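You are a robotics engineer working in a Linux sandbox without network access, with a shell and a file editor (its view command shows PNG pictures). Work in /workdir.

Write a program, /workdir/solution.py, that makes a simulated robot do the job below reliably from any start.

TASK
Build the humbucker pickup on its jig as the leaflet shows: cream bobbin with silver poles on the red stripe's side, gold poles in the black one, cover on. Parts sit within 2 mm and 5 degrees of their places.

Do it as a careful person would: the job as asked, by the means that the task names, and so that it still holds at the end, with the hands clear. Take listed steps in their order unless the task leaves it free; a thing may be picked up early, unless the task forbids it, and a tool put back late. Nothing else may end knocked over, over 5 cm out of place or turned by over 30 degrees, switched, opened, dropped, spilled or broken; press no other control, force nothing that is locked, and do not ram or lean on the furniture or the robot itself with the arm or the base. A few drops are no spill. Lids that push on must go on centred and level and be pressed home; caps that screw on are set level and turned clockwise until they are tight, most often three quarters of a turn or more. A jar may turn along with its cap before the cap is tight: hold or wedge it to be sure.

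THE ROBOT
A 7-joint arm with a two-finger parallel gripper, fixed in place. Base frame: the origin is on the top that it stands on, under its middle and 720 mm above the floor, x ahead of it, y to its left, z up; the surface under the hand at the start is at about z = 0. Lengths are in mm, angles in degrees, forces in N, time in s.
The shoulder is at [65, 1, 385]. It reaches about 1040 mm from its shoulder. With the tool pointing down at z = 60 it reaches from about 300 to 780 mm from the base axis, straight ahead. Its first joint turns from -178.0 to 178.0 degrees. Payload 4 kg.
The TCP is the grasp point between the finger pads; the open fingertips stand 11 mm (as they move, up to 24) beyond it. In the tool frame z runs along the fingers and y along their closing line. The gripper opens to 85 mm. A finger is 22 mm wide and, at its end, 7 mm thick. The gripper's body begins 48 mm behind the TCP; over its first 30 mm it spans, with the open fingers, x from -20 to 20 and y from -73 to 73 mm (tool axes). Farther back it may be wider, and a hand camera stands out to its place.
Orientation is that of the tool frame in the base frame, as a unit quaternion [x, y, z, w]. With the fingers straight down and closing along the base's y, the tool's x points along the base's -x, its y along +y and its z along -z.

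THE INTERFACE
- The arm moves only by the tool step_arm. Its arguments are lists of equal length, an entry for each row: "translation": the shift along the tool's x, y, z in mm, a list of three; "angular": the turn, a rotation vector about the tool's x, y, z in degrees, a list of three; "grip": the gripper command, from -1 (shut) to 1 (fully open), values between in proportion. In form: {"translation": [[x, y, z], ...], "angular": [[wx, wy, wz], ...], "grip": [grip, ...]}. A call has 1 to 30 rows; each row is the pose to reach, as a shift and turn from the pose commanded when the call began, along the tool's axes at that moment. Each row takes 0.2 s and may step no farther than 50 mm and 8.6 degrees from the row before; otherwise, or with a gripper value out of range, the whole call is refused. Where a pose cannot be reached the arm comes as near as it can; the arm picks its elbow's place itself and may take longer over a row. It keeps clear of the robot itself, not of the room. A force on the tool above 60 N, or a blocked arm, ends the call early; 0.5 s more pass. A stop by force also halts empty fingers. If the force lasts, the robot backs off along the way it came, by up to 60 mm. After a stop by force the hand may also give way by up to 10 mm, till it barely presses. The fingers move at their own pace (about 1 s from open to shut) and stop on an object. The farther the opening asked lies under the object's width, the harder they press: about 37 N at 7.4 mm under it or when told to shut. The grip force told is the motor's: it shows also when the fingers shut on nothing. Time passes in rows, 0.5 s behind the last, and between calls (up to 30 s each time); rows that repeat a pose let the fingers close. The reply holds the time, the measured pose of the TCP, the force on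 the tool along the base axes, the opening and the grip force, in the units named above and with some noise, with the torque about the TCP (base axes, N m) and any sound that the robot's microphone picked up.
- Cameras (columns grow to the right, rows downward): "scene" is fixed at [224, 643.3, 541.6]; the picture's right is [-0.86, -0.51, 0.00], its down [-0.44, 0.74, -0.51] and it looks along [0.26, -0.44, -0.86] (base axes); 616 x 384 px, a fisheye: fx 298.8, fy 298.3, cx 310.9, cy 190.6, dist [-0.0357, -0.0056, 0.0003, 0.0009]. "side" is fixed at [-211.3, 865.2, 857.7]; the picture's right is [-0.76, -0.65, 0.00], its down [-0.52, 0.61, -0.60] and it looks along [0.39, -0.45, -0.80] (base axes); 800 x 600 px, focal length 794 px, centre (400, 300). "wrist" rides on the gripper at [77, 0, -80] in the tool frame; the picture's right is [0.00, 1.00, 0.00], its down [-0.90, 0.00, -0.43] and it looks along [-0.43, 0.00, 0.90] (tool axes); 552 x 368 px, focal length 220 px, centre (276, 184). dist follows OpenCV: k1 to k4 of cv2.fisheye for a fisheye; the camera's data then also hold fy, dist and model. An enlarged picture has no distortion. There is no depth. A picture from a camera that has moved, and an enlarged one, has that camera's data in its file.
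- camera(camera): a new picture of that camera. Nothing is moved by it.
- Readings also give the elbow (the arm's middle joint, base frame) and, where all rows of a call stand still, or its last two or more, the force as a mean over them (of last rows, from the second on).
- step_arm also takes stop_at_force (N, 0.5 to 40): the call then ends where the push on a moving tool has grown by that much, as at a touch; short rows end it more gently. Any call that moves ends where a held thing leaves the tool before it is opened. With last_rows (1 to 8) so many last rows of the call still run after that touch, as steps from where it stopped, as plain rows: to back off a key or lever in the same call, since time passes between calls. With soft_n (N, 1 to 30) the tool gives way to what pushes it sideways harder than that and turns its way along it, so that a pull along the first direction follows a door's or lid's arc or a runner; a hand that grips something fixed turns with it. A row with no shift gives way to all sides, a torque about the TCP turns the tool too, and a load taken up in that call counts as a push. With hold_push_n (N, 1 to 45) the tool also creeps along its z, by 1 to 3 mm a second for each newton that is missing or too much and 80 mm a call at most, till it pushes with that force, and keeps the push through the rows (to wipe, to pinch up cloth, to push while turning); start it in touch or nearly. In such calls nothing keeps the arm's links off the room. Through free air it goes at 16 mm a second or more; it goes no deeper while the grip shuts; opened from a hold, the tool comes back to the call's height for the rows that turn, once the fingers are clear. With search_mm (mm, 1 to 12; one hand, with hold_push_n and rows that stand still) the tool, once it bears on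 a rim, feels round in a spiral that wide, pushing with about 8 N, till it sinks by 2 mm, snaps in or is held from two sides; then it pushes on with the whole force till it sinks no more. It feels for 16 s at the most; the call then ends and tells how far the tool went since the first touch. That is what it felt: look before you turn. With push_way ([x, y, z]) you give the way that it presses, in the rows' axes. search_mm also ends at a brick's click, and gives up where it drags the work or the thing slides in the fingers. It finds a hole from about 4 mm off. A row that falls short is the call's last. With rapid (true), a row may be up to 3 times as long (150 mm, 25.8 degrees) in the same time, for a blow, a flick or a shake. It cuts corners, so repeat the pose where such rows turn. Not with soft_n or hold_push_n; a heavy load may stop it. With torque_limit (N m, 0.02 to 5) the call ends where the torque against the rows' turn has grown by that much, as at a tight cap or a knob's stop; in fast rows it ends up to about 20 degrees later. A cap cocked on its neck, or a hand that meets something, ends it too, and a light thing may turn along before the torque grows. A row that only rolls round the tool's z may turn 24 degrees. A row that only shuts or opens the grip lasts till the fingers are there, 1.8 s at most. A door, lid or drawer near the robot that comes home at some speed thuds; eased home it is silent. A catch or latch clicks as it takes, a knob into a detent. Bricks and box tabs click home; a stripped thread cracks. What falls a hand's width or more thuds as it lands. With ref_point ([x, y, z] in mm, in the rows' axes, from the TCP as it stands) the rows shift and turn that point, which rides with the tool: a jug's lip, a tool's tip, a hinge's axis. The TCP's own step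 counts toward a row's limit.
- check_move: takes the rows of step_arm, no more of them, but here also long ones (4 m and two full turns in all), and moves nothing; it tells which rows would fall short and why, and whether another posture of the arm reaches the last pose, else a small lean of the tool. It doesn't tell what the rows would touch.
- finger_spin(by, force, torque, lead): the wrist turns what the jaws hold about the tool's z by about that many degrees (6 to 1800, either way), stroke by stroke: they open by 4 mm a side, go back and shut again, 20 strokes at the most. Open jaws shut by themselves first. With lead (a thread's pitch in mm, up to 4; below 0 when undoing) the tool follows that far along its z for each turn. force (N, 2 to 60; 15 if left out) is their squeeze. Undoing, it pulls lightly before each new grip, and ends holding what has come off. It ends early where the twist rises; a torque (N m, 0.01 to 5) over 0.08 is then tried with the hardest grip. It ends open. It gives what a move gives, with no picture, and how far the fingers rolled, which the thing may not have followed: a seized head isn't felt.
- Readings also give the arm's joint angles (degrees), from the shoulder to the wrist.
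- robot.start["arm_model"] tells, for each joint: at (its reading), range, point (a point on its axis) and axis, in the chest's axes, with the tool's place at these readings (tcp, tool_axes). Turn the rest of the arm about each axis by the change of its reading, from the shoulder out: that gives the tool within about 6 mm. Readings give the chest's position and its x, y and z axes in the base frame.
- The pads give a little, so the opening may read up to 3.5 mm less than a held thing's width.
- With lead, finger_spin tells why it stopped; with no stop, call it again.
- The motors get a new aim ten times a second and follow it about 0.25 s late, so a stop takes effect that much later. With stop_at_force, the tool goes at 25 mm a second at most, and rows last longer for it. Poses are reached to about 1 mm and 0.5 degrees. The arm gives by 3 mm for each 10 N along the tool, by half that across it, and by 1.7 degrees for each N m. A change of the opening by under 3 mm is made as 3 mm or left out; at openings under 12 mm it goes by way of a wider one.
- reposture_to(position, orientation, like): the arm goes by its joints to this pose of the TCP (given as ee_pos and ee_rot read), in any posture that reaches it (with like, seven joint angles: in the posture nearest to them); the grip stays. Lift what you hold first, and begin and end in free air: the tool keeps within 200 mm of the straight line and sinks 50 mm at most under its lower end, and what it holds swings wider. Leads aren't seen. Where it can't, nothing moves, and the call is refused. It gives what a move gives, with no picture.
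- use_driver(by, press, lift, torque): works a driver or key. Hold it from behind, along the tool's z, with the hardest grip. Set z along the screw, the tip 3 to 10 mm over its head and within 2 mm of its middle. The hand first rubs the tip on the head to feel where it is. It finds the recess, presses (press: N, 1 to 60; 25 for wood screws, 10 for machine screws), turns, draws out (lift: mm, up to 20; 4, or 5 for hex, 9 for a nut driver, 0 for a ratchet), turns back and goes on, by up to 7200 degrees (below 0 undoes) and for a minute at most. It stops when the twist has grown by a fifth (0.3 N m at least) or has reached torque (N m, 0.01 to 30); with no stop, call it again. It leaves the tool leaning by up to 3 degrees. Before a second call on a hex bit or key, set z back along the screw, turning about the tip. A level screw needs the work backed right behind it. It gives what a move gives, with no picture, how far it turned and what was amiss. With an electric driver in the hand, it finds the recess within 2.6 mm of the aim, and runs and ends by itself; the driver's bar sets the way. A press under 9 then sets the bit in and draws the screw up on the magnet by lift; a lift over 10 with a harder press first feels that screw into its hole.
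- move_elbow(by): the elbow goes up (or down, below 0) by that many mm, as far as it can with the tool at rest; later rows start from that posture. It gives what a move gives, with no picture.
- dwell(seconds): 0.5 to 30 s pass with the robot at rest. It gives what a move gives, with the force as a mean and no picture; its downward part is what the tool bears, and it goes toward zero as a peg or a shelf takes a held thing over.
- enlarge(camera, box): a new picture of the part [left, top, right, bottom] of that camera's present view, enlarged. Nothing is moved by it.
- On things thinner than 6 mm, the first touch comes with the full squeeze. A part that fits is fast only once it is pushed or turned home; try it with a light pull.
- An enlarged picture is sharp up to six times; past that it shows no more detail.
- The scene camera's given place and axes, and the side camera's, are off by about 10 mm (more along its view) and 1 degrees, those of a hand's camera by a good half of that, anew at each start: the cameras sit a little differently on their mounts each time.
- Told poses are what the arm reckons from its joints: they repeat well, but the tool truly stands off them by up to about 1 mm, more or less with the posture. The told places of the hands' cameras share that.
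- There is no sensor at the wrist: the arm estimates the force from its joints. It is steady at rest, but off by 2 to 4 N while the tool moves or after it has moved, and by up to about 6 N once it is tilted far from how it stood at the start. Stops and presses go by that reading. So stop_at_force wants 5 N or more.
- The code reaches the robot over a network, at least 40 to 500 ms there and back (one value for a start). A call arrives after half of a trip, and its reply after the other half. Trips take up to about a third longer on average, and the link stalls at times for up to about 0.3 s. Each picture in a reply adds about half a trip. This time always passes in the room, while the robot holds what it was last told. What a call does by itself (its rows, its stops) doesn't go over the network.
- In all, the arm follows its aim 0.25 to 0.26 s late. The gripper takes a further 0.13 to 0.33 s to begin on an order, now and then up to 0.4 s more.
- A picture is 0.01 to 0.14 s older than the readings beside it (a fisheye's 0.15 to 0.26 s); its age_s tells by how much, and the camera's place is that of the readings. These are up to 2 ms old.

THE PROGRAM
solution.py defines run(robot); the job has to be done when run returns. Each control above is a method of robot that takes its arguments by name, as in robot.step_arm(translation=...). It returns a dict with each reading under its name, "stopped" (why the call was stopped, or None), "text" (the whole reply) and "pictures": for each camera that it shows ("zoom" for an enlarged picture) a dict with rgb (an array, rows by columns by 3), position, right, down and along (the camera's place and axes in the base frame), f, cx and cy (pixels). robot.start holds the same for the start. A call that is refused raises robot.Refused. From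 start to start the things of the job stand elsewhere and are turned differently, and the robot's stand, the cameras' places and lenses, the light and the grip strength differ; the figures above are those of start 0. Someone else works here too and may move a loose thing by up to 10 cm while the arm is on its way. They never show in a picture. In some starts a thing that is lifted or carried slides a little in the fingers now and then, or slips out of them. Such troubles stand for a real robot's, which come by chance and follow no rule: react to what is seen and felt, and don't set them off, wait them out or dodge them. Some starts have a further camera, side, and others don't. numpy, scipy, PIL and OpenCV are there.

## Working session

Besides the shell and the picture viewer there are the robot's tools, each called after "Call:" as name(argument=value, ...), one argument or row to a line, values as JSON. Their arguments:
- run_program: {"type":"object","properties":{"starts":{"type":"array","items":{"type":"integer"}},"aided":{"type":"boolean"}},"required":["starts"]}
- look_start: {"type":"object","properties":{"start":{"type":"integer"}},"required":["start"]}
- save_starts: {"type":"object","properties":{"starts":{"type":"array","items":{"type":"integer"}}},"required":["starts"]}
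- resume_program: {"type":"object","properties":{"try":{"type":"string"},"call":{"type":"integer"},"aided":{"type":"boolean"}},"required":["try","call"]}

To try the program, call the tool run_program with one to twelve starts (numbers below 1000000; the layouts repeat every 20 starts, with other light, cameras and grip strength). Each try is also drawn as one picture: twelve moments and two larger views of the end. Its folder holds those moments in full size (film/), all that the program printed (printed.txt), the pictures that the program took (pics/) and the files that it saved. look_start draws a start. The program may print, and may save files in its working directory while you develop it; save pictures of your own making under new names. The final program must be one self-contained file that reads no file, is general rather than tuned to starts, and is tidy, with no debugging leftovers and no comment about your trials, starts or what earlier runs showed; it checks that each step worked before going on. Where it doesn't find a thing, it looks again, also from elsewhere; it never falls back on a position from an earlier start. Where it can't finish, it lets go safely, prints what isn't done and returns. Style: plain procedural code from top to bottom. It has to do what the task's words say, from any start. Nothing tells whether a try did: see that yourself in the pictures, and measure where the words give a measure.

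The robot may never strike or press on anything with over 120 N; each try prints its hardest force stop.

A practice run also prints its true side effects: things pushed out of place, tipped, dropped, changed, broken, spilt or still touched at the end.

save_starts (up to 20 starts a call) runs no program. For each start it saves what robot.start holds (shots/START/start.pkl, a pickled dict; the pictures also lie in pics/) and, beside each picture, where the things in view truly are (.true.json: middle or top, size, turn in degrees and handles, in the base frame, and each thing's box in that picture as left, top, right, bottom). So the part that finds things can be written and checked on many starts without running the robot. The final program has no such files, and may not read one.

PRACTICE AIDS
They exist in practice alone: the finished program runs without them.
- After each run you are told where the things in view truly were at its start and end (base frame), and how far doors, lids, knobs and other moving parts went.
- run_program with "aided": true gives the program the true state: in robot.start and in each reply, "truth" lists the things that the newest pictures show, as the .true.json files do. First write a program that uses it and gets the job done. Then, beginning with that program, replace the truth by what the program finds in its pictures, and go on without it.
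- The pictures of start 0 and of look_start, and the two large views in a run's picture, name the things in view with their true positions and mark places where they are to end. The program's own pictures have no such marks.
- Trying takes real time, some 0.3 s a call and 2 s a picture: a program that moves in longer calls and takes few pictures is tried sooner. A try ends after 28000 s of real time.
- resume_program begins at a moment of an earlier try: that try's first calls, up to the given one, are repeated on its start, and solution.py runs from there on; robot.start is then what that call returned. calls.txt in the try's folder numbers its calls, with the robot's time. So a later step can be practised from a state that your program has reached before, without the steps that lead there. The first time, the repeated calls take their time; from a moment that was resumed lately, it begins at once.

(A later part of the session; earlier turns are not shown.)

```bash
cd /workdir && cat src/7_*.py src/8_*.py
```

```text
# ---------------------------------------------------------------- finding loose parts

# A lying pole: its rim and streaks, and crosswise strokes past its ends that count against longer edges.
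POLE_SIDE = np.vstack([rectangle(0, 0, 0, SIZE["pole"][2], 2 * POLE_RADIUS, 1, 1)]
                      + [segment((-8, y, 0), (8, y, 0), 8) for y in (-2.5, 0, 2.5)]
                      + [segment((x, -6, 0), (x, 6, 0), 5) for x in (-19, -16, -13, 13, 16, 19)])
FACES = {"plate": np.vstack([PLATE_RIM, PLATE_HOLES]), "bobbin": BOBBIN_FACE,
         "cover": np.vstack([COVER_RIM, COVER_HOLES])}


def bobbin_name(views, pose):
    """Tells cream from black by the face's brightness against the whole picture's."""
    face = apply(pose, [(x, y, 0) for x in (-19.2, 0, 19.2) for y in (-6, 0, 6)])
    shades = [colour[1] / np.median(view.rgb[..., 1]) for view in views
              if (colour := colour_at(view, face)) is not None]
    return "cream bobbin" if min(shades, default=0) > 1.1 else "black bobbin"


def goldness(views, pose):
    """How much less blue the pole reflects than the things round it do."""
    skin = apply(pose, np.vstack([arc(0, 0, z, 3, 12)[:, :3] for z in (-1, -3, -6, -9, -12, -15)]))
    around = apply(shift(*middle_of("pole", pose)), arc(0, 0, 0, 17, 24)[:, :3])
    values = []
    for view in views:
        rgb = [sample(view.rgb, to_pixels(view, apply(inv(view.pose), points))) for points in (skin, around)]
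        yellow = [np.log((colours[:, 1] + 8) / (colours[:, 2] + 8)) for colours in rgb]
        values.append(np.percentile(yellow[0], 70) - np.median(yellow[1]))
    return float(np.mean(values))


def as_part(shape, pose, quality, views):
    if shape == "pole":
        name = "gold pole" if goldness(views, pose) > 0.3 else "silver pole"
    else:
        name = bobbin_name(views, pose) if shape == "bobbin" else {"plate": "baseplate", "cover": "cover"}[shape]
    return SimpleNamespace(name=name, shape=shape, pose=pose, quality=quality, close_up=False, step=None)


def overlap(part, other):
    core = apply(part.pose, [(x * (SIZE[part.shape][0] - 10), 0, -z * SIZE[part.shape][2])
                             for x in (-0.5, -0.25, 0, 0.25, 0.5) for z in (0.2, 0.5, 0.8)])
    return distances(part_blocks(other.shape, other.pose)[:1], core).min() < (2 if part.shape == "pole" else 0)


def within(frame, half_size, part, margin=0.0):
    return (np.abs(apply(inv(frame), middle_of(part.shape, part.pose))[:2]) < np.add(half_size, margin)).all()


def best_apart(parts):
    """Of parts that would take up the same room, keeps the one that is seen best."""
    kept = []
    for part in sorted(parts, key=lambda part: (part.shape == "pole", -part.quality)):
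        if not any(overlap(part, other) for other in kept):
            kept.append(part)
    return kept


def fit_flat_part(shape, guess, views):
    """The best fit of a flat part near this guess, at whatever height and lean it lies."""
    ray = guess[:3, 3] - views[0].pose[:3, 3]
    best = guess, 0.0
    for roll, rise in product((0, -22, 22), (0, -7, 7)):
        start = shift(*ray / ray[2] * rise) @ guess @ turn(x=roll)
        best = max(best, fit(shape, start, views, (5, 5, 6, 12, 8, 4), (4, 3, 2, 1.5, 1, 0.7)),
                   key=lambda result: result[1])
        if best[1] > 0.83:
            break
    return best


def levelled(cell, part):
    """Takes the small errors of height and lean out of a part that lies flat on a level floor."""
    length, width, height = SIZE[part.shape]
    middle = middle_of(part.shape, part.pose)
    if part.shape == "pole" and tilt_of(part.pose) > 78:
        floor = floor_height(cell, apply(part.pose, [(0, 0, -3), (0, 0, 3 - height)])).max()
        if abs(middle[2] - POLE_RADIUS - floor) < 3:
            heading = yaw_of(part.pose @ turn(y=-90))
            part.pose = shift(*middle[:2], floor + POLE_RADIUS) @ turn(z=heading) @ turn(y=90) @ shift(z=height / 2)
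    elif part.shape != "pole" and tilt_of(part.pose) < 8:
        sole = box_points((-length / 2.8, -width / 6, 0), (length / 2.8, width / 6, 0), 3)
        floor = floor_height(cell, apply(part.pose, sole)).max()
        if abs(part.pose[2, 3] - height - floor) < 2.5:
            part.pose = shift(*part.pose[:2, 3], floor + height) @ turn(z=yaw_of(part.pose))
    return part


def find_flat_parts(cell, views, frame, half_size, levels):
    """The loose baseplate, bobbins and cover in the patch, with their tops near one of these heights."""
    found = []
    shapes = {step.shape for step in missing(cell)} & set(FACES)
    for shape, level, pair in product(sorted(shapes), levels, (views, views[::-1])):
        grid = plan_grid(frame, np.add(half_size, 40), 1.2, level - 4 * (shape == "plate"))
        score, yaws = match(softened(edge_field(pair[0], grid)[0], 0.8), FACES[shape], 1.2, range(0, 180, 3))
        for index in peaks(score, 10, 0.28, 3):
            guess = SimpleNamespace(shape=shape, pose=shift(*grid[index]) @ turn(z=yaw_of(frame) + yaws[index]))
            if not any(part.quality > 0.8 and overlap(guess, part) for part in found):
                found.append(as_part(shape, *fit_flat_part(shape, guess.pose, pair), views))
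    return [levelled(cell, part) for part in found if part.quality > 0.5 and within(frame, half_size, part, 15)
            and not any(overlap(part, built) for built in cell.built)]


def pole_quality(pose, views):
    """How well all views bear out a pole: its outline, and its top face or the streaks along its side."""
    outlines, marks = [], []
    for view in views:
        if not in_sight(view, apply(pose, [(0, 0, 0), (0, 0, -10)])).all():
            return 0.0
        own, score = fit("pole", pose, [view], (0.6, 0.6, 0, 0, 0, 0), (0.8, 0.5), shift(*middle_of("pole", pose)))
        outlines.append(score)
        if tilt_of(pose) < 10:
            marks.append(support("pole top", own, [view]))
        else:
            streaks = [support("streaks", own @ shift(z=z), [view]) for z in (0, -20, 20)]
            marks.append(streaks[0] - max(0, *streaks[1:]) / 2)
    return (np.mean(outlines) + min(marks)) / 2


def fit_pole(guess, views):
    spread = (1.5, 1.5, 0.5, 0, 0, 0) if tilt_of(guess) < 10 else (2, 2, 2, 8, 8, 8)
    pose = fit("pole", guess, views, spread, (2, 1.5, 1, 0.7, 0.5), shift(*middle_of("pole", guess)))[0]
    return pose, pole_quality(pose, views)


def pole_guesses(cell, views, frame, half_size):
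    """Poses of what may be poles, standing, lying or leaning on the surfaces in the patch."""
    step, length = 0.85, SIZE["pole"][2]
    ground = plan_grid(frame, half_size, step, 0)
    free = ~behind_leaflet(cell, ground)
    surface = np.maximum(floor_height(cell, ground), covered_height(cell, ground)).astype(np.float32)
    lowest, highest = (near(surface, np.ones((21, 21))) for near in (cv2.erode, cv2.dilate))

    def search(edges, height, yaws, allowed, least):
        if not (allowed & free).any():
            return []
        grid = plan_grid(frame, half_size, step, height)
        scores, angles = zip(*(match(softened(edge_field(view, grid)[0], 0.6), edges, step, yaws) for view in views))
        yaw = yaw_of(frame) + np.angle(np.exp(2j * np.radians(angles)).sum(0), deg=True) / 2
        score = (np.mean(scores, axis=0) + np.min(scores, axis=0)) / 2 * (allowed & free)
        return [(index, shift(*grid[index]) @ turn(z=yaw[index])) for index in peaks(score, 6 / step, least, 8)]

    for level in np.unique(surface):
        allowed = cv2.dilate((surface == level).astype(np.uint8), np.ones((7, 7))) > 0
        for _, guess in search(POLE_TOP, level + length, [0], allowed, 0.2):
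            yield guess
    for level in np.arange(0, surface.max() + 2.3, 4.5):
        allowed = (lowest < level + 2.3) & (highest > level - 2.3)
        for index, guess in search(POLE_SIDE, level + POLE_RADIUS, range(0, 180, 12), allowed, 0.2):
            for lean in (0, -35, 35) if highest[index] > lowest[index] else (0,):
                pose = guess @ turn(y=90 + lean) @ shift(z=length / 2)
                if support("streaks", pose, views) > 0.2:
                    yield pose


def find_poles(cell, views, frame, half_size):
    """The poles in the patch, without those that would stick in something or repeat a clearer one."""
    solid = fixtures(cell) + [b for part in cell.loose + cell.built if part.shape != "pole"
                              for b in part_blocks(part.shape, part.pose)]
    fits = [fit_pole(guess, views) for guess in pole_guesses(cell, views, frame, half_size)]
    found = []
    for pose, quality in sorted(fits, key=lambda result: -result[1]):
        if quality < 0.25 or distances(solid, apply(pose, [(0, 0, z) for z in (-3, -6, -9)])).min() < 3:
            continue
        rays = [(view.pose[:3, 3], middle_of("pole", pose) - view.pose[:3, 3]) for view in views]
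        if all(norm(np.cross(middle_of("pole", part.pose) - eye, ray)) > 6 * norm(ray)
               for part in found for eye, ray in rays):
            found.append(levelled(cell, as_part("pole", pose, quality, views)))
    return best_apart(found)


def missing(cell):
    return [step for step in STEPS if not any(part.step is step for part in cell.built)]


def shortfall(cell, name, least_quality):
    """How many of the parts of this name that are still needed have not been seen that well."""
    return (sum(step.name == name for step in missing(cell))
            - sum(part.name == name and part.quality > least_quality for part in cell.loose))


def inspect(cell, patches, half_size, height, slant=0.35, levels=(21, 35, 50)):
    """Looks at these patches of the bench, and renews what is known of the loose parts in them."""
    set_opening(cell, FULL_OPENING)
    seen = []
    for frame in patches:
        try:
            seen.append((look_twice(cell, frame, np.add(half_size, 14), height, slant), frame, half_size))
        except Trouble:
            rise(cell, 150)
    cell.loose = [part for part in cell.loose
                  if not any(within(frame, half_size, part, -3) for _, frame, _ in seen)]
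    for patch in seen:
        cell.loose = best_apart(cell.loose + find_flat_parts(cell, *patch, levels))
    for patch in seen:
        cell.loose = best_apart(cell.loose + find_poles(cell, *patch))
    cell.loose = [part for part in cell.loose if part.quality > 0.45 or shortfall(cell, part.name, part.quality) > 0]


def patch_at(cell, point):
    return shift(*point[:2], 15) @ turn(z=yaw_of(cell.board))


def look_closely(cell, point, shape):
    half_size, height = ((50, 38), 150) if shape == "pole" else ((80, 60), 200)
    inspect(cell, [patch_at(cell, point)], half_size, height)
    for part in cell.loose:
        part.close_up |= within(patch_at(cell, point), half_size, part, -3)


def survey(cell):
    """Looks over the board and the bench round it; from other places and wider each time."""
    if cell.surveys < 2:
        xs, ys, slant = (205, 0, -205), (-115, 65), 0.35 - 0.1 * cell.surveys
    else:
        xs, ys, slant = np.array((300, 100, -100, -300)) + cell.surveys % 2 * 40, (-215, -40, 110), 0.45
    patches = [cell.board @ shift(x, y, 15) for row, y in enumerate(ys) for x in xs[::(-1) ** row]]
    inspect(cell, patches, (105, 92), 250, slant, (21, 35, 50) if cell.surveys else (21,))
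    cell.surveys += 1


def look_for(cell, step, point):
    """Looks round this point, and wider if a part for this step has gone from there."""
    look_closely(cell, point, step.shape)
    if shortfall(cell, step.name, 0.33) > 0:
        inspect(cell, [patch_at(cell, point)], (112, 105), 270)


# ---------------------------------------------------------------- planning grasps and placings

GRIP_DEPTHS = {"plate": (6, 4, 2.4), "bobbin": (8, 5, 3.5), "pole": (8, 6, 4.2), "cover": (9, 6, 4)}
ENGAGEMENT = {"plate": 8.7, "bobbin": 10.0, "pole": 14.0, "cover": 14.0}
PAD_HALF_WIDTH, TURNING_LEAN = 11.0, 50.0
REGRASP_COST = 6.0


def hand_gap(blocks, openings, tools):
    return min(clearance(blocks, hand_balls(opening), tools) for opening in openings)


def squared(shape, in_hand):
    """The pose in the hand that a part takes once the jaws have shut on it."""
    middle = middle_of(shape, in_hand)
    up = in_hand[:3, 2] * (-1 if in_hand[2, 2] > 0 else 1)
    pitch = np.degrees(np.arctan2(-up[0], -up[2]))
    return shift(middle[0], 0, middle[2]) @ turn(y=pitch) @ turn(x=180) @ shift(z=SIZE[shape][2] / 2)


def upright_grasps(part):
    """Costs and poses of the fingertips for taking a part from above."""
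    height = SIZE[part.shape][2]
    if part.shape == "pole":
        yaws, alongs, rolls = range(0, 360, 15), (0, -5, 5), (0,)
    else:
        yaws, alongs = (0, 180), (0, -12, 12, -24, 24)
        rolls = range(-35, 36, 5) if tilt_of(part.pose) > 4 else (0, -6, 6, -12, 12)
    for yaw, along, roll, pitch in product(yaws, alongs, rolls, (0, -8, 8, -16, 16, -24, 24)):
        askew = abs(roll) > 8
        depths = [height / 2 + more for more in (5, 3.5, 2, 0.5)] if askew else GRIP_DEPTHS[part.shape]
        for rank, depth in enumerate(depths):
            cost = abs(pitch) / 10 + abs(roll) / 5 + abs(along) / max(alongs) * 1.5 + rank * 0.7
            yield cost, askew, (part.pose @ turn(z=yaw) @ shift(along, 0, -height / 2) @ turn(x=roll)
                                @ shift(z=height / 2 - depth) @ turn(y=pitch) @ turn(x=180))


def lying_grasps(part):
    """The same for a pole that lies or leans: at a slant by one end, to turn it upright, else square on."""
    middle = middle_of("pole", part.pose)
    for end, facing, (rank, below) in product((1, -1), (0, 180), enumerate((3.7, 3.0))):
        axis = part.pose[:3, 2] * end
        slope = np.degrees(np.arcsin(axis[2]))
        along_pole = shift(*middle) @ turn(z=np.degrees(np.arctan2(axis[1], axis[0]))) @ turn(y=-slope)
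        for lean, corner in product((TURNING_LEAN, TURNING_LEAN + 10, TURNING_LEAN - 5), (4.5, 6, 3)):
            if lean - slope <= TURNING_LEAN + 3:
                cost = abs(lean - TURNING_LEAN) / 8 + abs(corner - 4.5) / 3 + rank + facing / 90
                yield cost, True, (along_pole @ shift(corner, 0, -below) @ turn(y=lean) @ shift(-PAD_HALF_WIDTH)
                                   @ turn(z=180 - facing) @ turn(x=180))
        for lean, along in product((0, 10, 20), (0, 4, 8)):
            yield (5 + lean / 10 + along / 5 + rank, True,
                   along_pole @ shift(along, 0, -below) @ turn(y=lean) @ turn(z=facing) @ turn(x=180))


def grasps(cell, part, seat):
    """Plans for taking the part, the best first; those that can seat it at once are preferred."""
    width = SIZE[part.shape][1]
    lying = part.shape == "pole" and tilt_of(part.pose) > 10
    plans = []
    for cost, regrasp, tips in (lying_grasps if lying else upright_grasps)(part):
        goal = tips @ shift(z=-tip_reach(width))
        away = np.array([0, 0, 1]) - goal[:3, 1] * goal[2, 1]
        stop = shift(*away / norm(away) * 34) @ goal
        turning = abs(to_polar(goal)[5] - to_polar(cell.aim)[5]) / 400
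        cost += strain(goal) + turning + REGRASP_COST * regrasp
        plans.append(SimpleNamespace(cost=cost, goal=goal, stop=stop, regrasp=regrasp))
    others, itself = obstacles(cell, without=part), part_blocks(part.shape, part.pose)[:1]

    def surcharge(plan):
        way = line_to(plan.stop, plan.goal, 12)
        if strain(plan.stop, 10) == np.inf or hand_gap(others, [width], plan.goal) < 0.6:
            return np.inf
        gaps = {width + spare: min(hand_gap(others, [width + spare], way) + 0.5, 3.5,
                                   hand_gap(itself, [width + spare], plan.goal) - 0.5) for spare in (6, 10, 15)}
        plan.opening = max(gaps, key=gaps.get)
        if gaps[plan.opening] < 1.1:
            return np.inf
        later = 3.0 * sum(alike(plan.goal, mishap, 15, 20) for mishap in cell.mishaps)
        if not plan.regrasp:
            in_hand = squared(part.shape, inv(plan.goal) @ part.pose)
            later += min([REGRASP_COST] + [placing.cost for placing in placings(cell, part, in_hand, seat)])
        return max(0, 3.5 - gaps[plan.opening]) / 2 + later

    return cheapest(plans, surcharge)


def placings(cell, part, in_hand, seat):
    """Plans for bringing a held part to its seat; play tells how far over it the fingers must stop."""
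    width = SIZE[part.shape][1]
    blocks, plans = obstacles(cell, without=part), []
    for yaw in (0, 180, 90, -90) if part.shape == "pole" else (0, 180):
        seated = seat @ turn(z=yaw) @ inv(in_hand)
        if tilt_of(seated) > 30 or strain(seated) == np.inf:
            continue
        for play in np.arange(-3, ENGAGEMENT[part.shape] - 3.9):
            goal = shift(z=play) @ seated
            if hand_gap(blocks, [width, width + 5], goal) > 0.5:
                plans.append(SimpleNamespace(cost=strain(seated) + (abs(yaw) == 90) * 1.5, yaw=yaw, play=play,
                                             goal=goal, stop=shift(z=ENGAGEMENT[part.shape] + 14) @ seated))
                break
    return sorted(plans, key=lambda plan: plan.cost)


def resting_places(cell, part):
    """Plans for setting a held part down on a free stretch of the board, upright if the hand can."""
    length, width, height = SIZE[part.shape]
    upright = tilt_of(part.in_hand) < 95 - TURNING_LEAN + 3
    lie = shift(z=height) if upright else shift(z=POLE_RADIUS) @ turn(y=90) @ shift(z=height / 2)
    if not upright and (lie @ inv(part.in_hand))[2, 2] > 0:
        lie = lie @ turn(z=180)
    raised = obstacles(cell)[2:]
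    load = load_balls(part.shape, part.in_hand)
    plans = []
    for x, y in product(range(-230, 231, 20), range(-70, 71, 14)):
        spot = cell.board @ shift(x, y, BOARD_TOP)
        room = min(distances(raised, apply(spot, (0, 0, 3))), 270 - abs(x), 112 - abs(y))
        radius = to_polar(spot)[0]
        cost = (max(0, 45 + length / 3 - room) / 8 + abs(radius - (420 if upright else 500)) / 120
                + norm(spot[:2, 3] - cell.aim[:2, 3]) / 400)
        for yaw in range(0, 360, 30 if upright else 180) if room > width / 2 + 14 else ():
            goal = spot @ turn(z=yaw) @ lie @ inv(part.in_hand)
            if (np.abs(apply(inv(cell.board) @ goal, load[:, :3])[:, :2]) < (260, 100)).all():
                plans.append(SimpleNamespace(cost=cost + strain(goal) + abs(to_polar(goal)[5]) / 180,
                                             goal=goal, stop=shift(z=30) @ goal))

    def surcharge(plan):
        gap = min(hand_gap(raised, [width + 12], plan.goal), clearance(raised, load, plan.goal) - 6)
        return max(0, 12 - gap) / 4 if gap > 4 else np.inf

    return cheapest(plans, surcharge)
```

```bash
cd /workdir && cat src/9_*.py; cat dev_common.py dev_job.py jd.py lg.sh ed.py
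```

```text
# ---------------------------------------------------------------- watching the build

SEEN_WELL = {"plate": 0.4, "bobbin": 0.5, "pole": 0.3, "cover": 0.35}


def surround(shape, pose, margin):
    """The corners of a box round a part."""
    length, width, height = SIZE[shape]
    length = 113 if shape == "plate" else length
    return apply(pose, list(product((-length / 2 - margin, length / 2 + margin),
                                    (-width / 2 - margin, width / 2 + margin), (-height - margin, margin))))


def seat_of(cell, step):
    """Where the step's part belongs. Parts have play on their pins, so a pole goes by its own bobbin."""
    for host in cell.built:
        if step.shape == "pole" and host.shape == "bobbin" and host.step.place[1] == step.place[1]:
            return host.pose @ shift(*np.subtract(step.place, host.step.place))
    return cell.jig @ shift(*step.place)


def move_jig(cell, jig):
    for part in cell.built:
        part.pose = jig @ inv(cell.jig) @ part.pose
    cell.jig = jig


def fit_jig(cell, views):
    """Measures the jig and the parts on it anew; tells whether it is still about where it was."""
    shape = [("jig", np.eye(4))] + [(part.shape, shift(*part.step.place)) for part in cell.built
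                                    if part.shape != "pole"]
    hidden = hidden_by(cell.built + cell.loose + ([cell.held] if cell.held else []))
    jig = best_fit(shape, [cell.jig @ shift(x) for x in (0, -2, 2)], views, (1.5, 1.5, 0, 0, 0, 1),
                   (2, 1.5, 1, 0.7, 0.5), hidden=hidden)[0]
    if fit("jig", jig, views, (1, 1, 0, 0, 0, 0.5), (1, 0.7), hidden=hidden)[1] < 0.55:
        return False
    cell.jig = jig
    for part in sorted(cell.built, key=lambda part: part.shape == "pole"):
        part.pose = seat_of(cell, part.step)
        if part.shape == "bobbin":
            pose, quality = fit("bobbin", part.pose, views, (1, 1, 0.7, 0, 0, 1), (1.5, 1, 0.7, 0.5, 0.4), hidden=hidden)
            part.pose = pose if quality > SEEN_WELL["bobbin"] else part.pose
    return True


def track_jig(cell):
    """The same from where the hand is."""
    return fit_jig(cell, [snap(cell, corners_of(cell.jig @ shift(z=JIG_BASE), (82, 52)))])


def look_at_jig(cell):
    """Two views of the jig, which is searched for if it has been moved."""
    for _ in range(3):
        views = look_twice(cell, cell.jig @ shift(z=35), (85, 55), 170, 0.45)
        if fit_jig(cell, views):
            return views
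        yaw = yaw_of(cell.board)
        overview = look(cell, cell.jig, (190, 150), (0, 0, 330), (yaw - 90, yaw + 90, yaw, yaw + 180))
        for _, jig in jig_candidates(overview, cell.jig, (150, 150), 1.2)[:1]:
            move_jig(cell, fit("jig", jig, [overview], (3, 3, 0, 0, 0, 3), (3, 2, 1.5, 1))[0])
    raise Trouble("the jig is not where it was")


def seen_at_seat(cell, step, views):
    """The part that these views show in or just over the step's seat, or None."""
    spread = (0.3, 0.3, 2, 0, 0, 0) if step.shape == "pole" else (0.8, 0.8, 1.5, 2, 2, 0.8)
    hidden = hidden_by([part for part in cell.built if part.step is not step])
    seat = seat_of(cell, step)
    pose, quality = best_fit(step.shape, [seat @ shift(z=z) for z in (0, 3, 6, 9, 12, 14)], views, spread,
                             (1.5, 1, 0.7, 0.5), hidden=hidden)
    sunk = pose[2, 3] < seat[2, 3] - 2.5
    return as_part(step.shape, pose, quality, views) if quality > SEEN_WELL[step.shape] and not sunk else None


def accept(cell, step, part):
    """Counts the step as done if this is its part and it sits at its seat."""
    if part is None or part.name != step.name:
        return False
    off = to_vector(inv(seat_of(cell, step)) @ part.pose)
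    if norm(off[:2]) > 1.8 or off[2] > 1.8 or norm(off[3:]) > 3.5:
        return False
    part.step, part.pose = step, seat_of(cell, step)
    cell.loose = [other for other in cell.loose if not (other.shape == part.shape and overlap(other, part))]
    cell.built.append(part)
    return True


def examine(cell, shape):
    """Looks from both ends at what is in the seats for parts of this shape."""
    set_opening(cell, FULL_OPENING)
    views = look_at_jig(cell)
    for step in STEPS:
        if step.shape == shape:
            cell.built = [part for part in cell.built if part.step is not step]
            part = seen_at_seat(cell, step, views)
            if not accept(cell, step, part) and part is not None:
                part.close_up = True
                cell.loose = best_apart(cell.loose + [part])


# ---------------------------------------------------------------- handling a part

def is_gripping(cell):
    return cell.held is not None and cell.reading["grip_width"] > SIZE[cell.held.shape][1] - 3.6


def check_grip(cell):
    if not is_gripping(cell):
        raise Trouble(f"the {cell.held.name} is not in the fingers")


def confirm(cell, part):
    """Looks at the part from just over it; returns how far it stands off what was thought."""
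    view = snap(cell, surround(part.shape, part.pose, 6))
    upright_pole = part.shape == "pole" and tilt_of(part.pose) < 10
    guesses = [shift(x, y) @ part.pose for x, y in ((0, 0), (2, 0), (-2, 0), (0, 2), (0, -2))]
    pose, quality = best_fit(part.shape, guesses, [view], (2, 2, 0, 0, 0, 0 if upright_pole else 3),
                             (2, 1.5, 1, 0.7, 0.5), shift(*middle_of(part.shape, part.pose)),
                             hidden_by([other for other in cell.loose + cell.built if other is not part]))
    if part.shape == "pole":
        quality = max(quality, pole_quality(pose, [view]))
    if quality < SEEN_WELL[part.shape] or as_part(part.shape, pose, quality, [view]).name != part.name:
        raise Trouble(f"the {part.name} is not where it was seen")
    change, part.pose = pose @ inv(part.pose), pose
    return change


def pick(cell, part, step):
    """Takes the part and lifts it; tells whether it has to be set down and taken anew."""
    width = SIZE[part.shape][1]
    cell.mishaps.append(part.pose)
    set_opening(cell, width + 10)
    plan = travel(cell, grasps(cell, part, seat_of(cell, step)))
    cell.mishaps[-1] = plan.goal
    set_opening(cell, plan.opening)
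    change = confirm(cell, part)
    stop, goal = change @ plan.stop, change @ plan.goal
    away = (stop - goal)[:3, 3] / norm((stop - goal)[:3, 3])
    sinking = tip_reach(width) - tip_reach(plan.opening)
    on_floor = hand_gap(fixtures(cell), [width], shift(*away * -1.5) @ goal) < 0
    glide(cell, stop)
    stopped = glide(cell, shift(*away * (-sinking - 3) * on_floor) @ goal, 3, stop_at_force=7)
    if (cell.tool - goal)[:3, 3] @ away > 2.5:
        glide(cell, stop)
        raise Trouble(f"the fingers met something on their way to the {part.name}")
    if stopped:
        glide(cell, shift(*away * (sinking + 0.7)) @ cell.tool)
    set_opening(cell, width - 8)
    part.in_hand = squared(part.shape, inv(cell.tool) @ part.pose)
    cell.loose.remove(part)
    cell.held = part
    check_grip(cell)
    askew = abs(cell.reading["grip_width"] - width) > 1.5
    glide(cell, shift(z=30) @ cell.aim, 8)
    check_grip(cell)
    cell.mishaps.pop()
    return plan.regrasp or askew


def measure_in_hand(cell):
    """Finds how the part sits in the fingers, where it may have slid or swung; tells whether it could."""
    check_grip(cell)
    part = cell.held
    part.pose = cell.tool @ part.in_hand
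    view = snap(cell, surround(part.shape, part.pose, 7))
    pads = view.tool @ shift(z=tip_reach(SIZE[part.shape][1]) - 4)
    guesses = [pads @ shift(slide, 0, sink) @ turn(y=swing) @ inv(pads) @ view.tool @ part.in_hand
               for slide, sink, swing in sorted(product((0, -4, 4), (0, 4), (0, -10, 10)), key=np.count_nonzero)]
    pose, quality = best_fit(part.shape, guesses, [view], (2, 0.6, 1, 1, 2, 0.7), (2.5, 1.5, 1, 0.7, 0.5, 0.4), pads)
    if quality > SEEN_WELL[part.shape]:
        part.pose, part.in_hand = pose, inv(view.tool) @ pose
    return quality > SEEN_WELL[part.shape]


def let_go(cell):
    """Opens the fingers a little and lifts them off the part."""
    cell.held = None
    cell.doubt = cell.tool[:3, 3]
    set_opening(cell, cell.reading["grip_width"] + 6)
    glide(cell, shift(z=45) @ cell.aim, 8)


def set_down(cell):
    """Puts the held part on a free stretch of the board."""
    part = cell.held
    measure_in_hand(cell)
    plan = travel(cell, resting_places(cell, part))
    resting = plan.goal @ part.in_hand
    measure_in_hand(cell)
    goal = resting @ inv(part.in_hand)
    glide(cell, shift(z=12) @ goal, 6)
    if glide(cell, shift(z=-4) @ goal, 2, stop_at_force=6):
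        glide(cell, shift(z=0.5) @ cell.tool)
    check_grip(cell)
    part.pose, part.close_up = resting, False
    cell.loose.append(part)
    let_go(cell)
    cell.doubt = resting[:3, 3]


def lower_in(cell, plan, seat, by_feel):
    """Lowers the held part onto its seat, feeling round for the holes if asked; tells whether it is well in."""
    def is_in():
        check_grip(cell)
        return (cell.tool @ cell.held.in_hand)[2, 3] - seat[2, 3] < max(plan.play, 0) + 2

    glide(cell, plan.stop)
    glide(cell, shift(z=-10) @ plan.stop, 5)
    check_grip(cell)
    glide(cell, plan.goal, 1.2, stop_at_force=8)
    if by_feel and not is_in():
        send(cell, [cell.aim] * 3, hold_push_n=8, search_mm=4, push_way=(-cell.aim[2, :3]).tolist())
        if plan.play > 0:
            glide(cell, shift(z=1) @ cell.aim)
    return is_in()


def insert(cell, step):
    """Brings the held part over its seat, aims it by sight, lowers it until it is well in, and lets go."""
    part = cell.held
    plan = travel(cell, placings(cell, part, part.in_hand, seat_of(cell, step)))
    for attempt in range(3):
        if not measure_in_hand(cell):
            raise Trouble(f"the {part.name} does not sit well in the fingers")
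        if not track_jig(cell):
            raise Trouble("the jig is not where it was")
        plans = [again for again in placings(cell, part, part.in_hand, seat_of(cell, step)) if again.yaw == plan.yaw]
        if not plans:
            break
        plan = plans[0]
        if lower_in(cell, plan, seat_of(cell, step), attempt > 0):
            let_go(cell)
            return
        glide(cell, shift(z=plan.stop[2, 3] - cell.aim[2, 3]) @ cell.aim, 6)
    raise Trouble(f"the {part.name} does not go in")


# ---------------------------------------------------------------- the job

def choose(cell, name):
    """The loose part of this name that is easiest to take."""
    if not any(part.name == name for part in cell.loose):
        survey(cell)

    def difficulty(part):
        mishaps = sum(norm(mishap[:2, 3] - part.pose[:2, 3]) < 25 for mishap in cell.mishaps)
        return mishaps + (tilt_of(part.pose) > 10) * 0.3 - part.quality

    stock = [part for part in cell.loose if part.name == name]
    if not stock:
        raise Trouble(f"no {name} was found")
    return min(stock, key=difficulty)


def try_step(cell, step):
    """Fits the step's part, or else gets nearer to that; cell.doubt is left at where to look next."""
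    part = choose(cell, step.name)
    cell.doubt = middle_of(part.shape, part.pose)
    if not part.close_up and (tilt_of(part.pose) > 4 or part.quality < 0.4):
        return
    if pick(cell, part, step):
        set_down(cell)
        return
    insert(cell, step)
    if not (track_jig(cell) and accept(cell, step, seen_at_seat(
            cell, step, [snap(cell, surround(step.shape, seat_of(cell, step), 12))]))):
        raise Trouble(f"the {step.name} is not seen at its seat")
    if not any(other.shape == step.shape for other in missing(cell)):
        examine(cell, step.shape)
    if any(other is step for other in missing(cell)):
        raise Trouble(f"the {step.name} is not seated")
    cell.doubt = None


def clear_up(cell, step):
    """Frees the hand, and looks at the place where things may have changed."""
    if is_gripping(cell):
        if not track_jig(cell):
            look_at_jig(cell)
        set_down(cell)
    elif cell.held:
        let_go(cell)
    rise(cell, 110)
    if norm(cell.doubt[:2] - cell.jig[:2, 3]) < 60:
        examine(cell, step.shape)
    if shortfall(cell, step.name, 0.33) > 0 or norm(cell.doubt[:2] - cell.jig[:2, 3]) >= 60:
        look_for(cell, step, cell.doubt)
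    cell.doubt = None


def build(cell):
    """Works through the leaflet's steps; whatever goes wrong is looked at and tried again."""
    step, tries = None, 0
    while missing(cell):
        step, tries = missing(cell)[0], tries + 1 if missing(cell)[0] is step else 0
        if tries == MOST_TRIES:
            raise Trouble(f"the {step.name} could not be fitted")
        try:
            if cell.doubt is None:
                try_step(cell, step)
            else:
                clear_up(cell, step)
        except Trouble as trouble:
            print(f"Trying again: {trouble}.")


MOST_TRIES = 24


def run(robot):
    cell = new_cell(robot)
    try:
        find_station(cell)
        survey(cell)
        build(cell)
        print("The pickup is built.")
    except (Trouble, robot.Refused) as trouble:
        print(f"Stopped: {trouble}. Not fitted: {', '.join(step.name for step in missing(cell))}.")
    rise(cell, 180)

# ================================================================ dev hooks
import pickle, time, traceback
np.set_printoptions(precision=2, suppress=True, linewidth=200)
def log(*a):
    with open('log.txt', 'a') as f: print(*a, file=f)
def P(pose): return f"{pose[:3,3].round(1)} yaw {yaw_of(pose):.1f} tilt {tilt_of(pose):.1f}"
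def pack(view):
    return dict(rgb=view.rgb.astype(np.uint8), told=view.told, pose=view.pose, tool=view.tool, opening=view.opening, focal=view.focal, centre=view.centre)
_send = send
def send(cell, poses, **options):
    s = _send(cell, poses, **options); r = cell.reading
    log(f"   send n{len(poses)} t{r['clock']} {P(poses[-1])} err {(cell.tool[:3,3]-poses[-1][:3,3]).round(1)} F{r['force']} w{r['grip_width']} q{[round(a) for a in r['joint angles']]}", options or '', s or '')
    return s
_arm_can = arm_can
def arm_can(cell, poses):
    stride = int(np.ceil(len(poses) / 28))
    t = cell.robot.check_move(**as_rows(cell, poses[::-stride][::-1]))["text"]
    if 'fall short' in t: log('   CHECK', P(poses[-1]), t[:260])
    return 'fall short' not in t

# ---- dev: log of the whole job
SHOTS = []; EVENTS = []; CTX = []
def truth_near(cell, name, point):
    best = None
    for t in cell.reading.get('truth', []) or []:
        if all(w in t['name'] for w in name.split()) and 'centre' in t:
            d = np.subtract(point, t['centre'])
            if best is None or norm(d) < norm(best[0]): best = d, t
    return '' if best is None else f" | off truth {best[0].round(1)} yaw {best[1].get('yaw')} tilt {best[1].get('tilt')}"
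def PP(cell, part):
    return f"{part.name} q{part.quality:.2f} {P(part.pose @ turn(y=-90 * (part.shape == 'pole' and tilt_of(part.pose) > 45)))}{' LYING' * int(tilt_of(part.pose) > 45)}" + truth_near(cell, part.name, middle_of(part.shape, part.pose))
_snap = snap
def snap(cell, corners):
    v = _snap(cell, corners); v.index = len(SHOTS)
    SHOTS.append(dict(pack(v), ctx=list(CTX), truth=cell.reading.get('truth')))
    log(f"   snap #{v.index} {CTX[-1:]} f{v.focal[0]:.0f}")
    return v
_fit = fit
def fit(shape, guess, views, spread, reaches, frame=None, hidden=None):
    pose, q = _fit(shape, guess, views, spread, reaches, frame, hidden)
    if CTX and CTX[-1] in LOGGED_FITS:
        log(f"     fit {shape if isinstance(shape, str) else 'assembly'} #{[v.index for v in views]} q{q:.2f} moved {to_vector(inv(guess) @ pose)}")
        EVENTS.append(dict(ctx=CTX[-1], shape=shape, guess=guess, pose=pose, q=q, views=[v.index for v in views]))
    return pose, q
LOGGED_FITS = {'confirm', 'measure_in_hand', 'fit_jig', 'seen_at_seat'}
def traced(name, after=None):
    f = globals().get(name)
    if f is None: return
    def g(cell, *a, **k):
        CTX.append(name); t0 = time.process_time()
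        log(f"{' ' * (len(CTX) - 1)}> {name} t{cell.reading['clock']}", *[x.name if hasattr(x, 'name') else x for x in a if hasattr(x, 'name') or isinstance(x, str)])
        try:
            r = f(cell, *a, **k)
        except Trouble as e:
            log(f"{' ' * (len(CTX) - 1)}! {name}: {e}"); raise
        finally:
            CTX.pop()
        if after: after(cell, r, *a)
        if time.process_time() - t0 > 3: log(f"{' ' * len(CTX)}  ({name} cpu {time.process_time() - t0:.0f})")
        return r
    globals()[name] = g
def show_loose(cell, *_):
    for p in sorted(cell.loose, key=lambda p: p.name): log('    loose', PP(cell, p))
traced('find_station', lambda c, r: log('station', P(c.jig), '| board', P(inv(c.jig) @ c.board), '| leaflet', P(inv(c.jig) @ c.leaflet), '| mount', to_vector(c.mount), truth_near(c, 'jig', apply(c.jig, (0, 0, 24)))))
traced('inspect', show_loose)
traced('lower_in', lambda c, r, plan, seat, feel: log('    lowered', r, 'feel' if feel else '', 'play', plan.play, 'off', (inv(seat) @ c.tool @ c.held.in_hand)[:3, 3]))
traced('confirm', lambda c, r, p: log('    confirmed', PP(c, p)))
traced('measure_in_hand', lambda c, r: log('    in hand', r, to_vector(c.held.in_hand @ turn(x=180)), PP(c, c.held)))
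traced('fit_jig', lambda c, r, *_: log('    jig', r, P(c.jig), truth_near(c, 'jig', apply(c.jig, (0, 0, 24)))))
traced('seen_at_seat', lambda c, r, s, *_: log('    at seat', None if r is None else f'{to_vector(inv(seat_of(c, s)) @ r.pose)} ' + PP(c, r)))
for _name in 'survey pick insert set_down try_step clear_up let_go look_closely look_for examine look_at_jig press_home'.split(): traced(_name)
_travel = travel
def travel(cell, plans):
    plan = _travel(cell, plans)
    extra = {k: (round(float(v), 1) if not isinstance(v, (bool, np.bool_)) else v) for k, v in vars(plan).items() if np.ndim(v) == 0}
    if CTX[-1:] != ['inspect'] and CTX[-1:] != ['find_station']: log('    plan', extra, 'goal', P(plan.goal))
    return plan
_new_cell = new_cell
def new_cell(robot):
    global CELL
    CELL = _new_cell(robot); return CELL
_run = run
def run(robot):
    try: _run(robot)
    except Exception: log(traceback.format_exc()); print('CRASH')
    c = CELL
    log('END t', c.reading['clock'], 'cpu', round(time.process_time()), 'built', len(c.built), 'shots', len(SHOTS))
    pickle.dump(dict(shots=SHOTS, events=EVENTS, jig=c.jig, board=c.board, leaflet=c.leaflet, mount=c.mount), open('job.pkl', 'wb'))
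import pickle,glob,sys,numpy as np,cv2
import lib as L
from data import unpack,overlay,sheet
from types import SimpleNamespace
def job(name):
    d=pickle.load(open(glob.glob(f'/workdir/runs/{name}*/job.pkl')[0],'rb')); return d
def V(d,i): return unpack(d['shots'][i])
def show(d,idx,out='a.png',cols=2,scale=1,fits=True):
    ims=[]
    for i in idx:
        v=V(d,i); ev=[e for e in d['events'] if i in e['views']] if fits else []
        best={}
        for e in ev:
            k=(e['ctx'],str(e['shape'])[:8],tuple((e['guess'][:2,3]/8).round()) if e['ctx']!='measure_in_hand' else 0)
            if k not in best or e['q']>best[k]['q']: best[k]=e
        im=overlay(v,[(e['shape'],e['pose']) for e in best.values()],scale)
        cv2.putText(im,f"#{i} {d['shots'][i]['ctx'][-1]} "+' '.join(f"{e['q']:.2f}" for e in best.values()),(4,14),0,.45,(255,255,0),1)
        ims.append(im)
    sheet(ims,cols,out)
if __name__=='__main__':
    show(job(sys.argv[1]),[int(a) for a in sys.argv[3:]],cols=int(sys.argv[2]))
#!/bin/bash
# lg.sh run [pattern]: short log
grep -v "^   send\|snap #\|     fit \|cpu [0-9]*)" /workdir/runs/$1/log.txt | cut -c1-${W:-200}
def sub(f,a,b):
    f='/workdir/src/'+[n for n in sorted(__import__('os').listdir('/workdir/src')) if n.startswith(str(f))][0] if isinstance(f,int) else f
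    s=open(f).read(); assert s.count(a)==1,(f,s.count(a),a); open(f,'w').write(s.replace(a,b))
def func(f,name,new):
    import re,os
    f='/workdir/src/'+[n for n in sorted(os.listdir('/workdir/src')) if n.startswith(str(f))][0]
    s=open(f).read(); m=re.search(r'^def '+name+r'\(.*?(?=^\S(?<![\)\]])|\Z)',s[0:],re.S|re.M) 
    i=re.search(r'^def '+name+r'\(',s,re.M).start()
    m=re.compile(r'\n\n\n(?=\S)|\n*\Z').search(s,i); j=m.start()
    if new.strip(): s=s[:i]+new.strip('\n')+s[j:]
    else: s=s[:i]+s[m.end():]
    open(f,'w').write(s)
```

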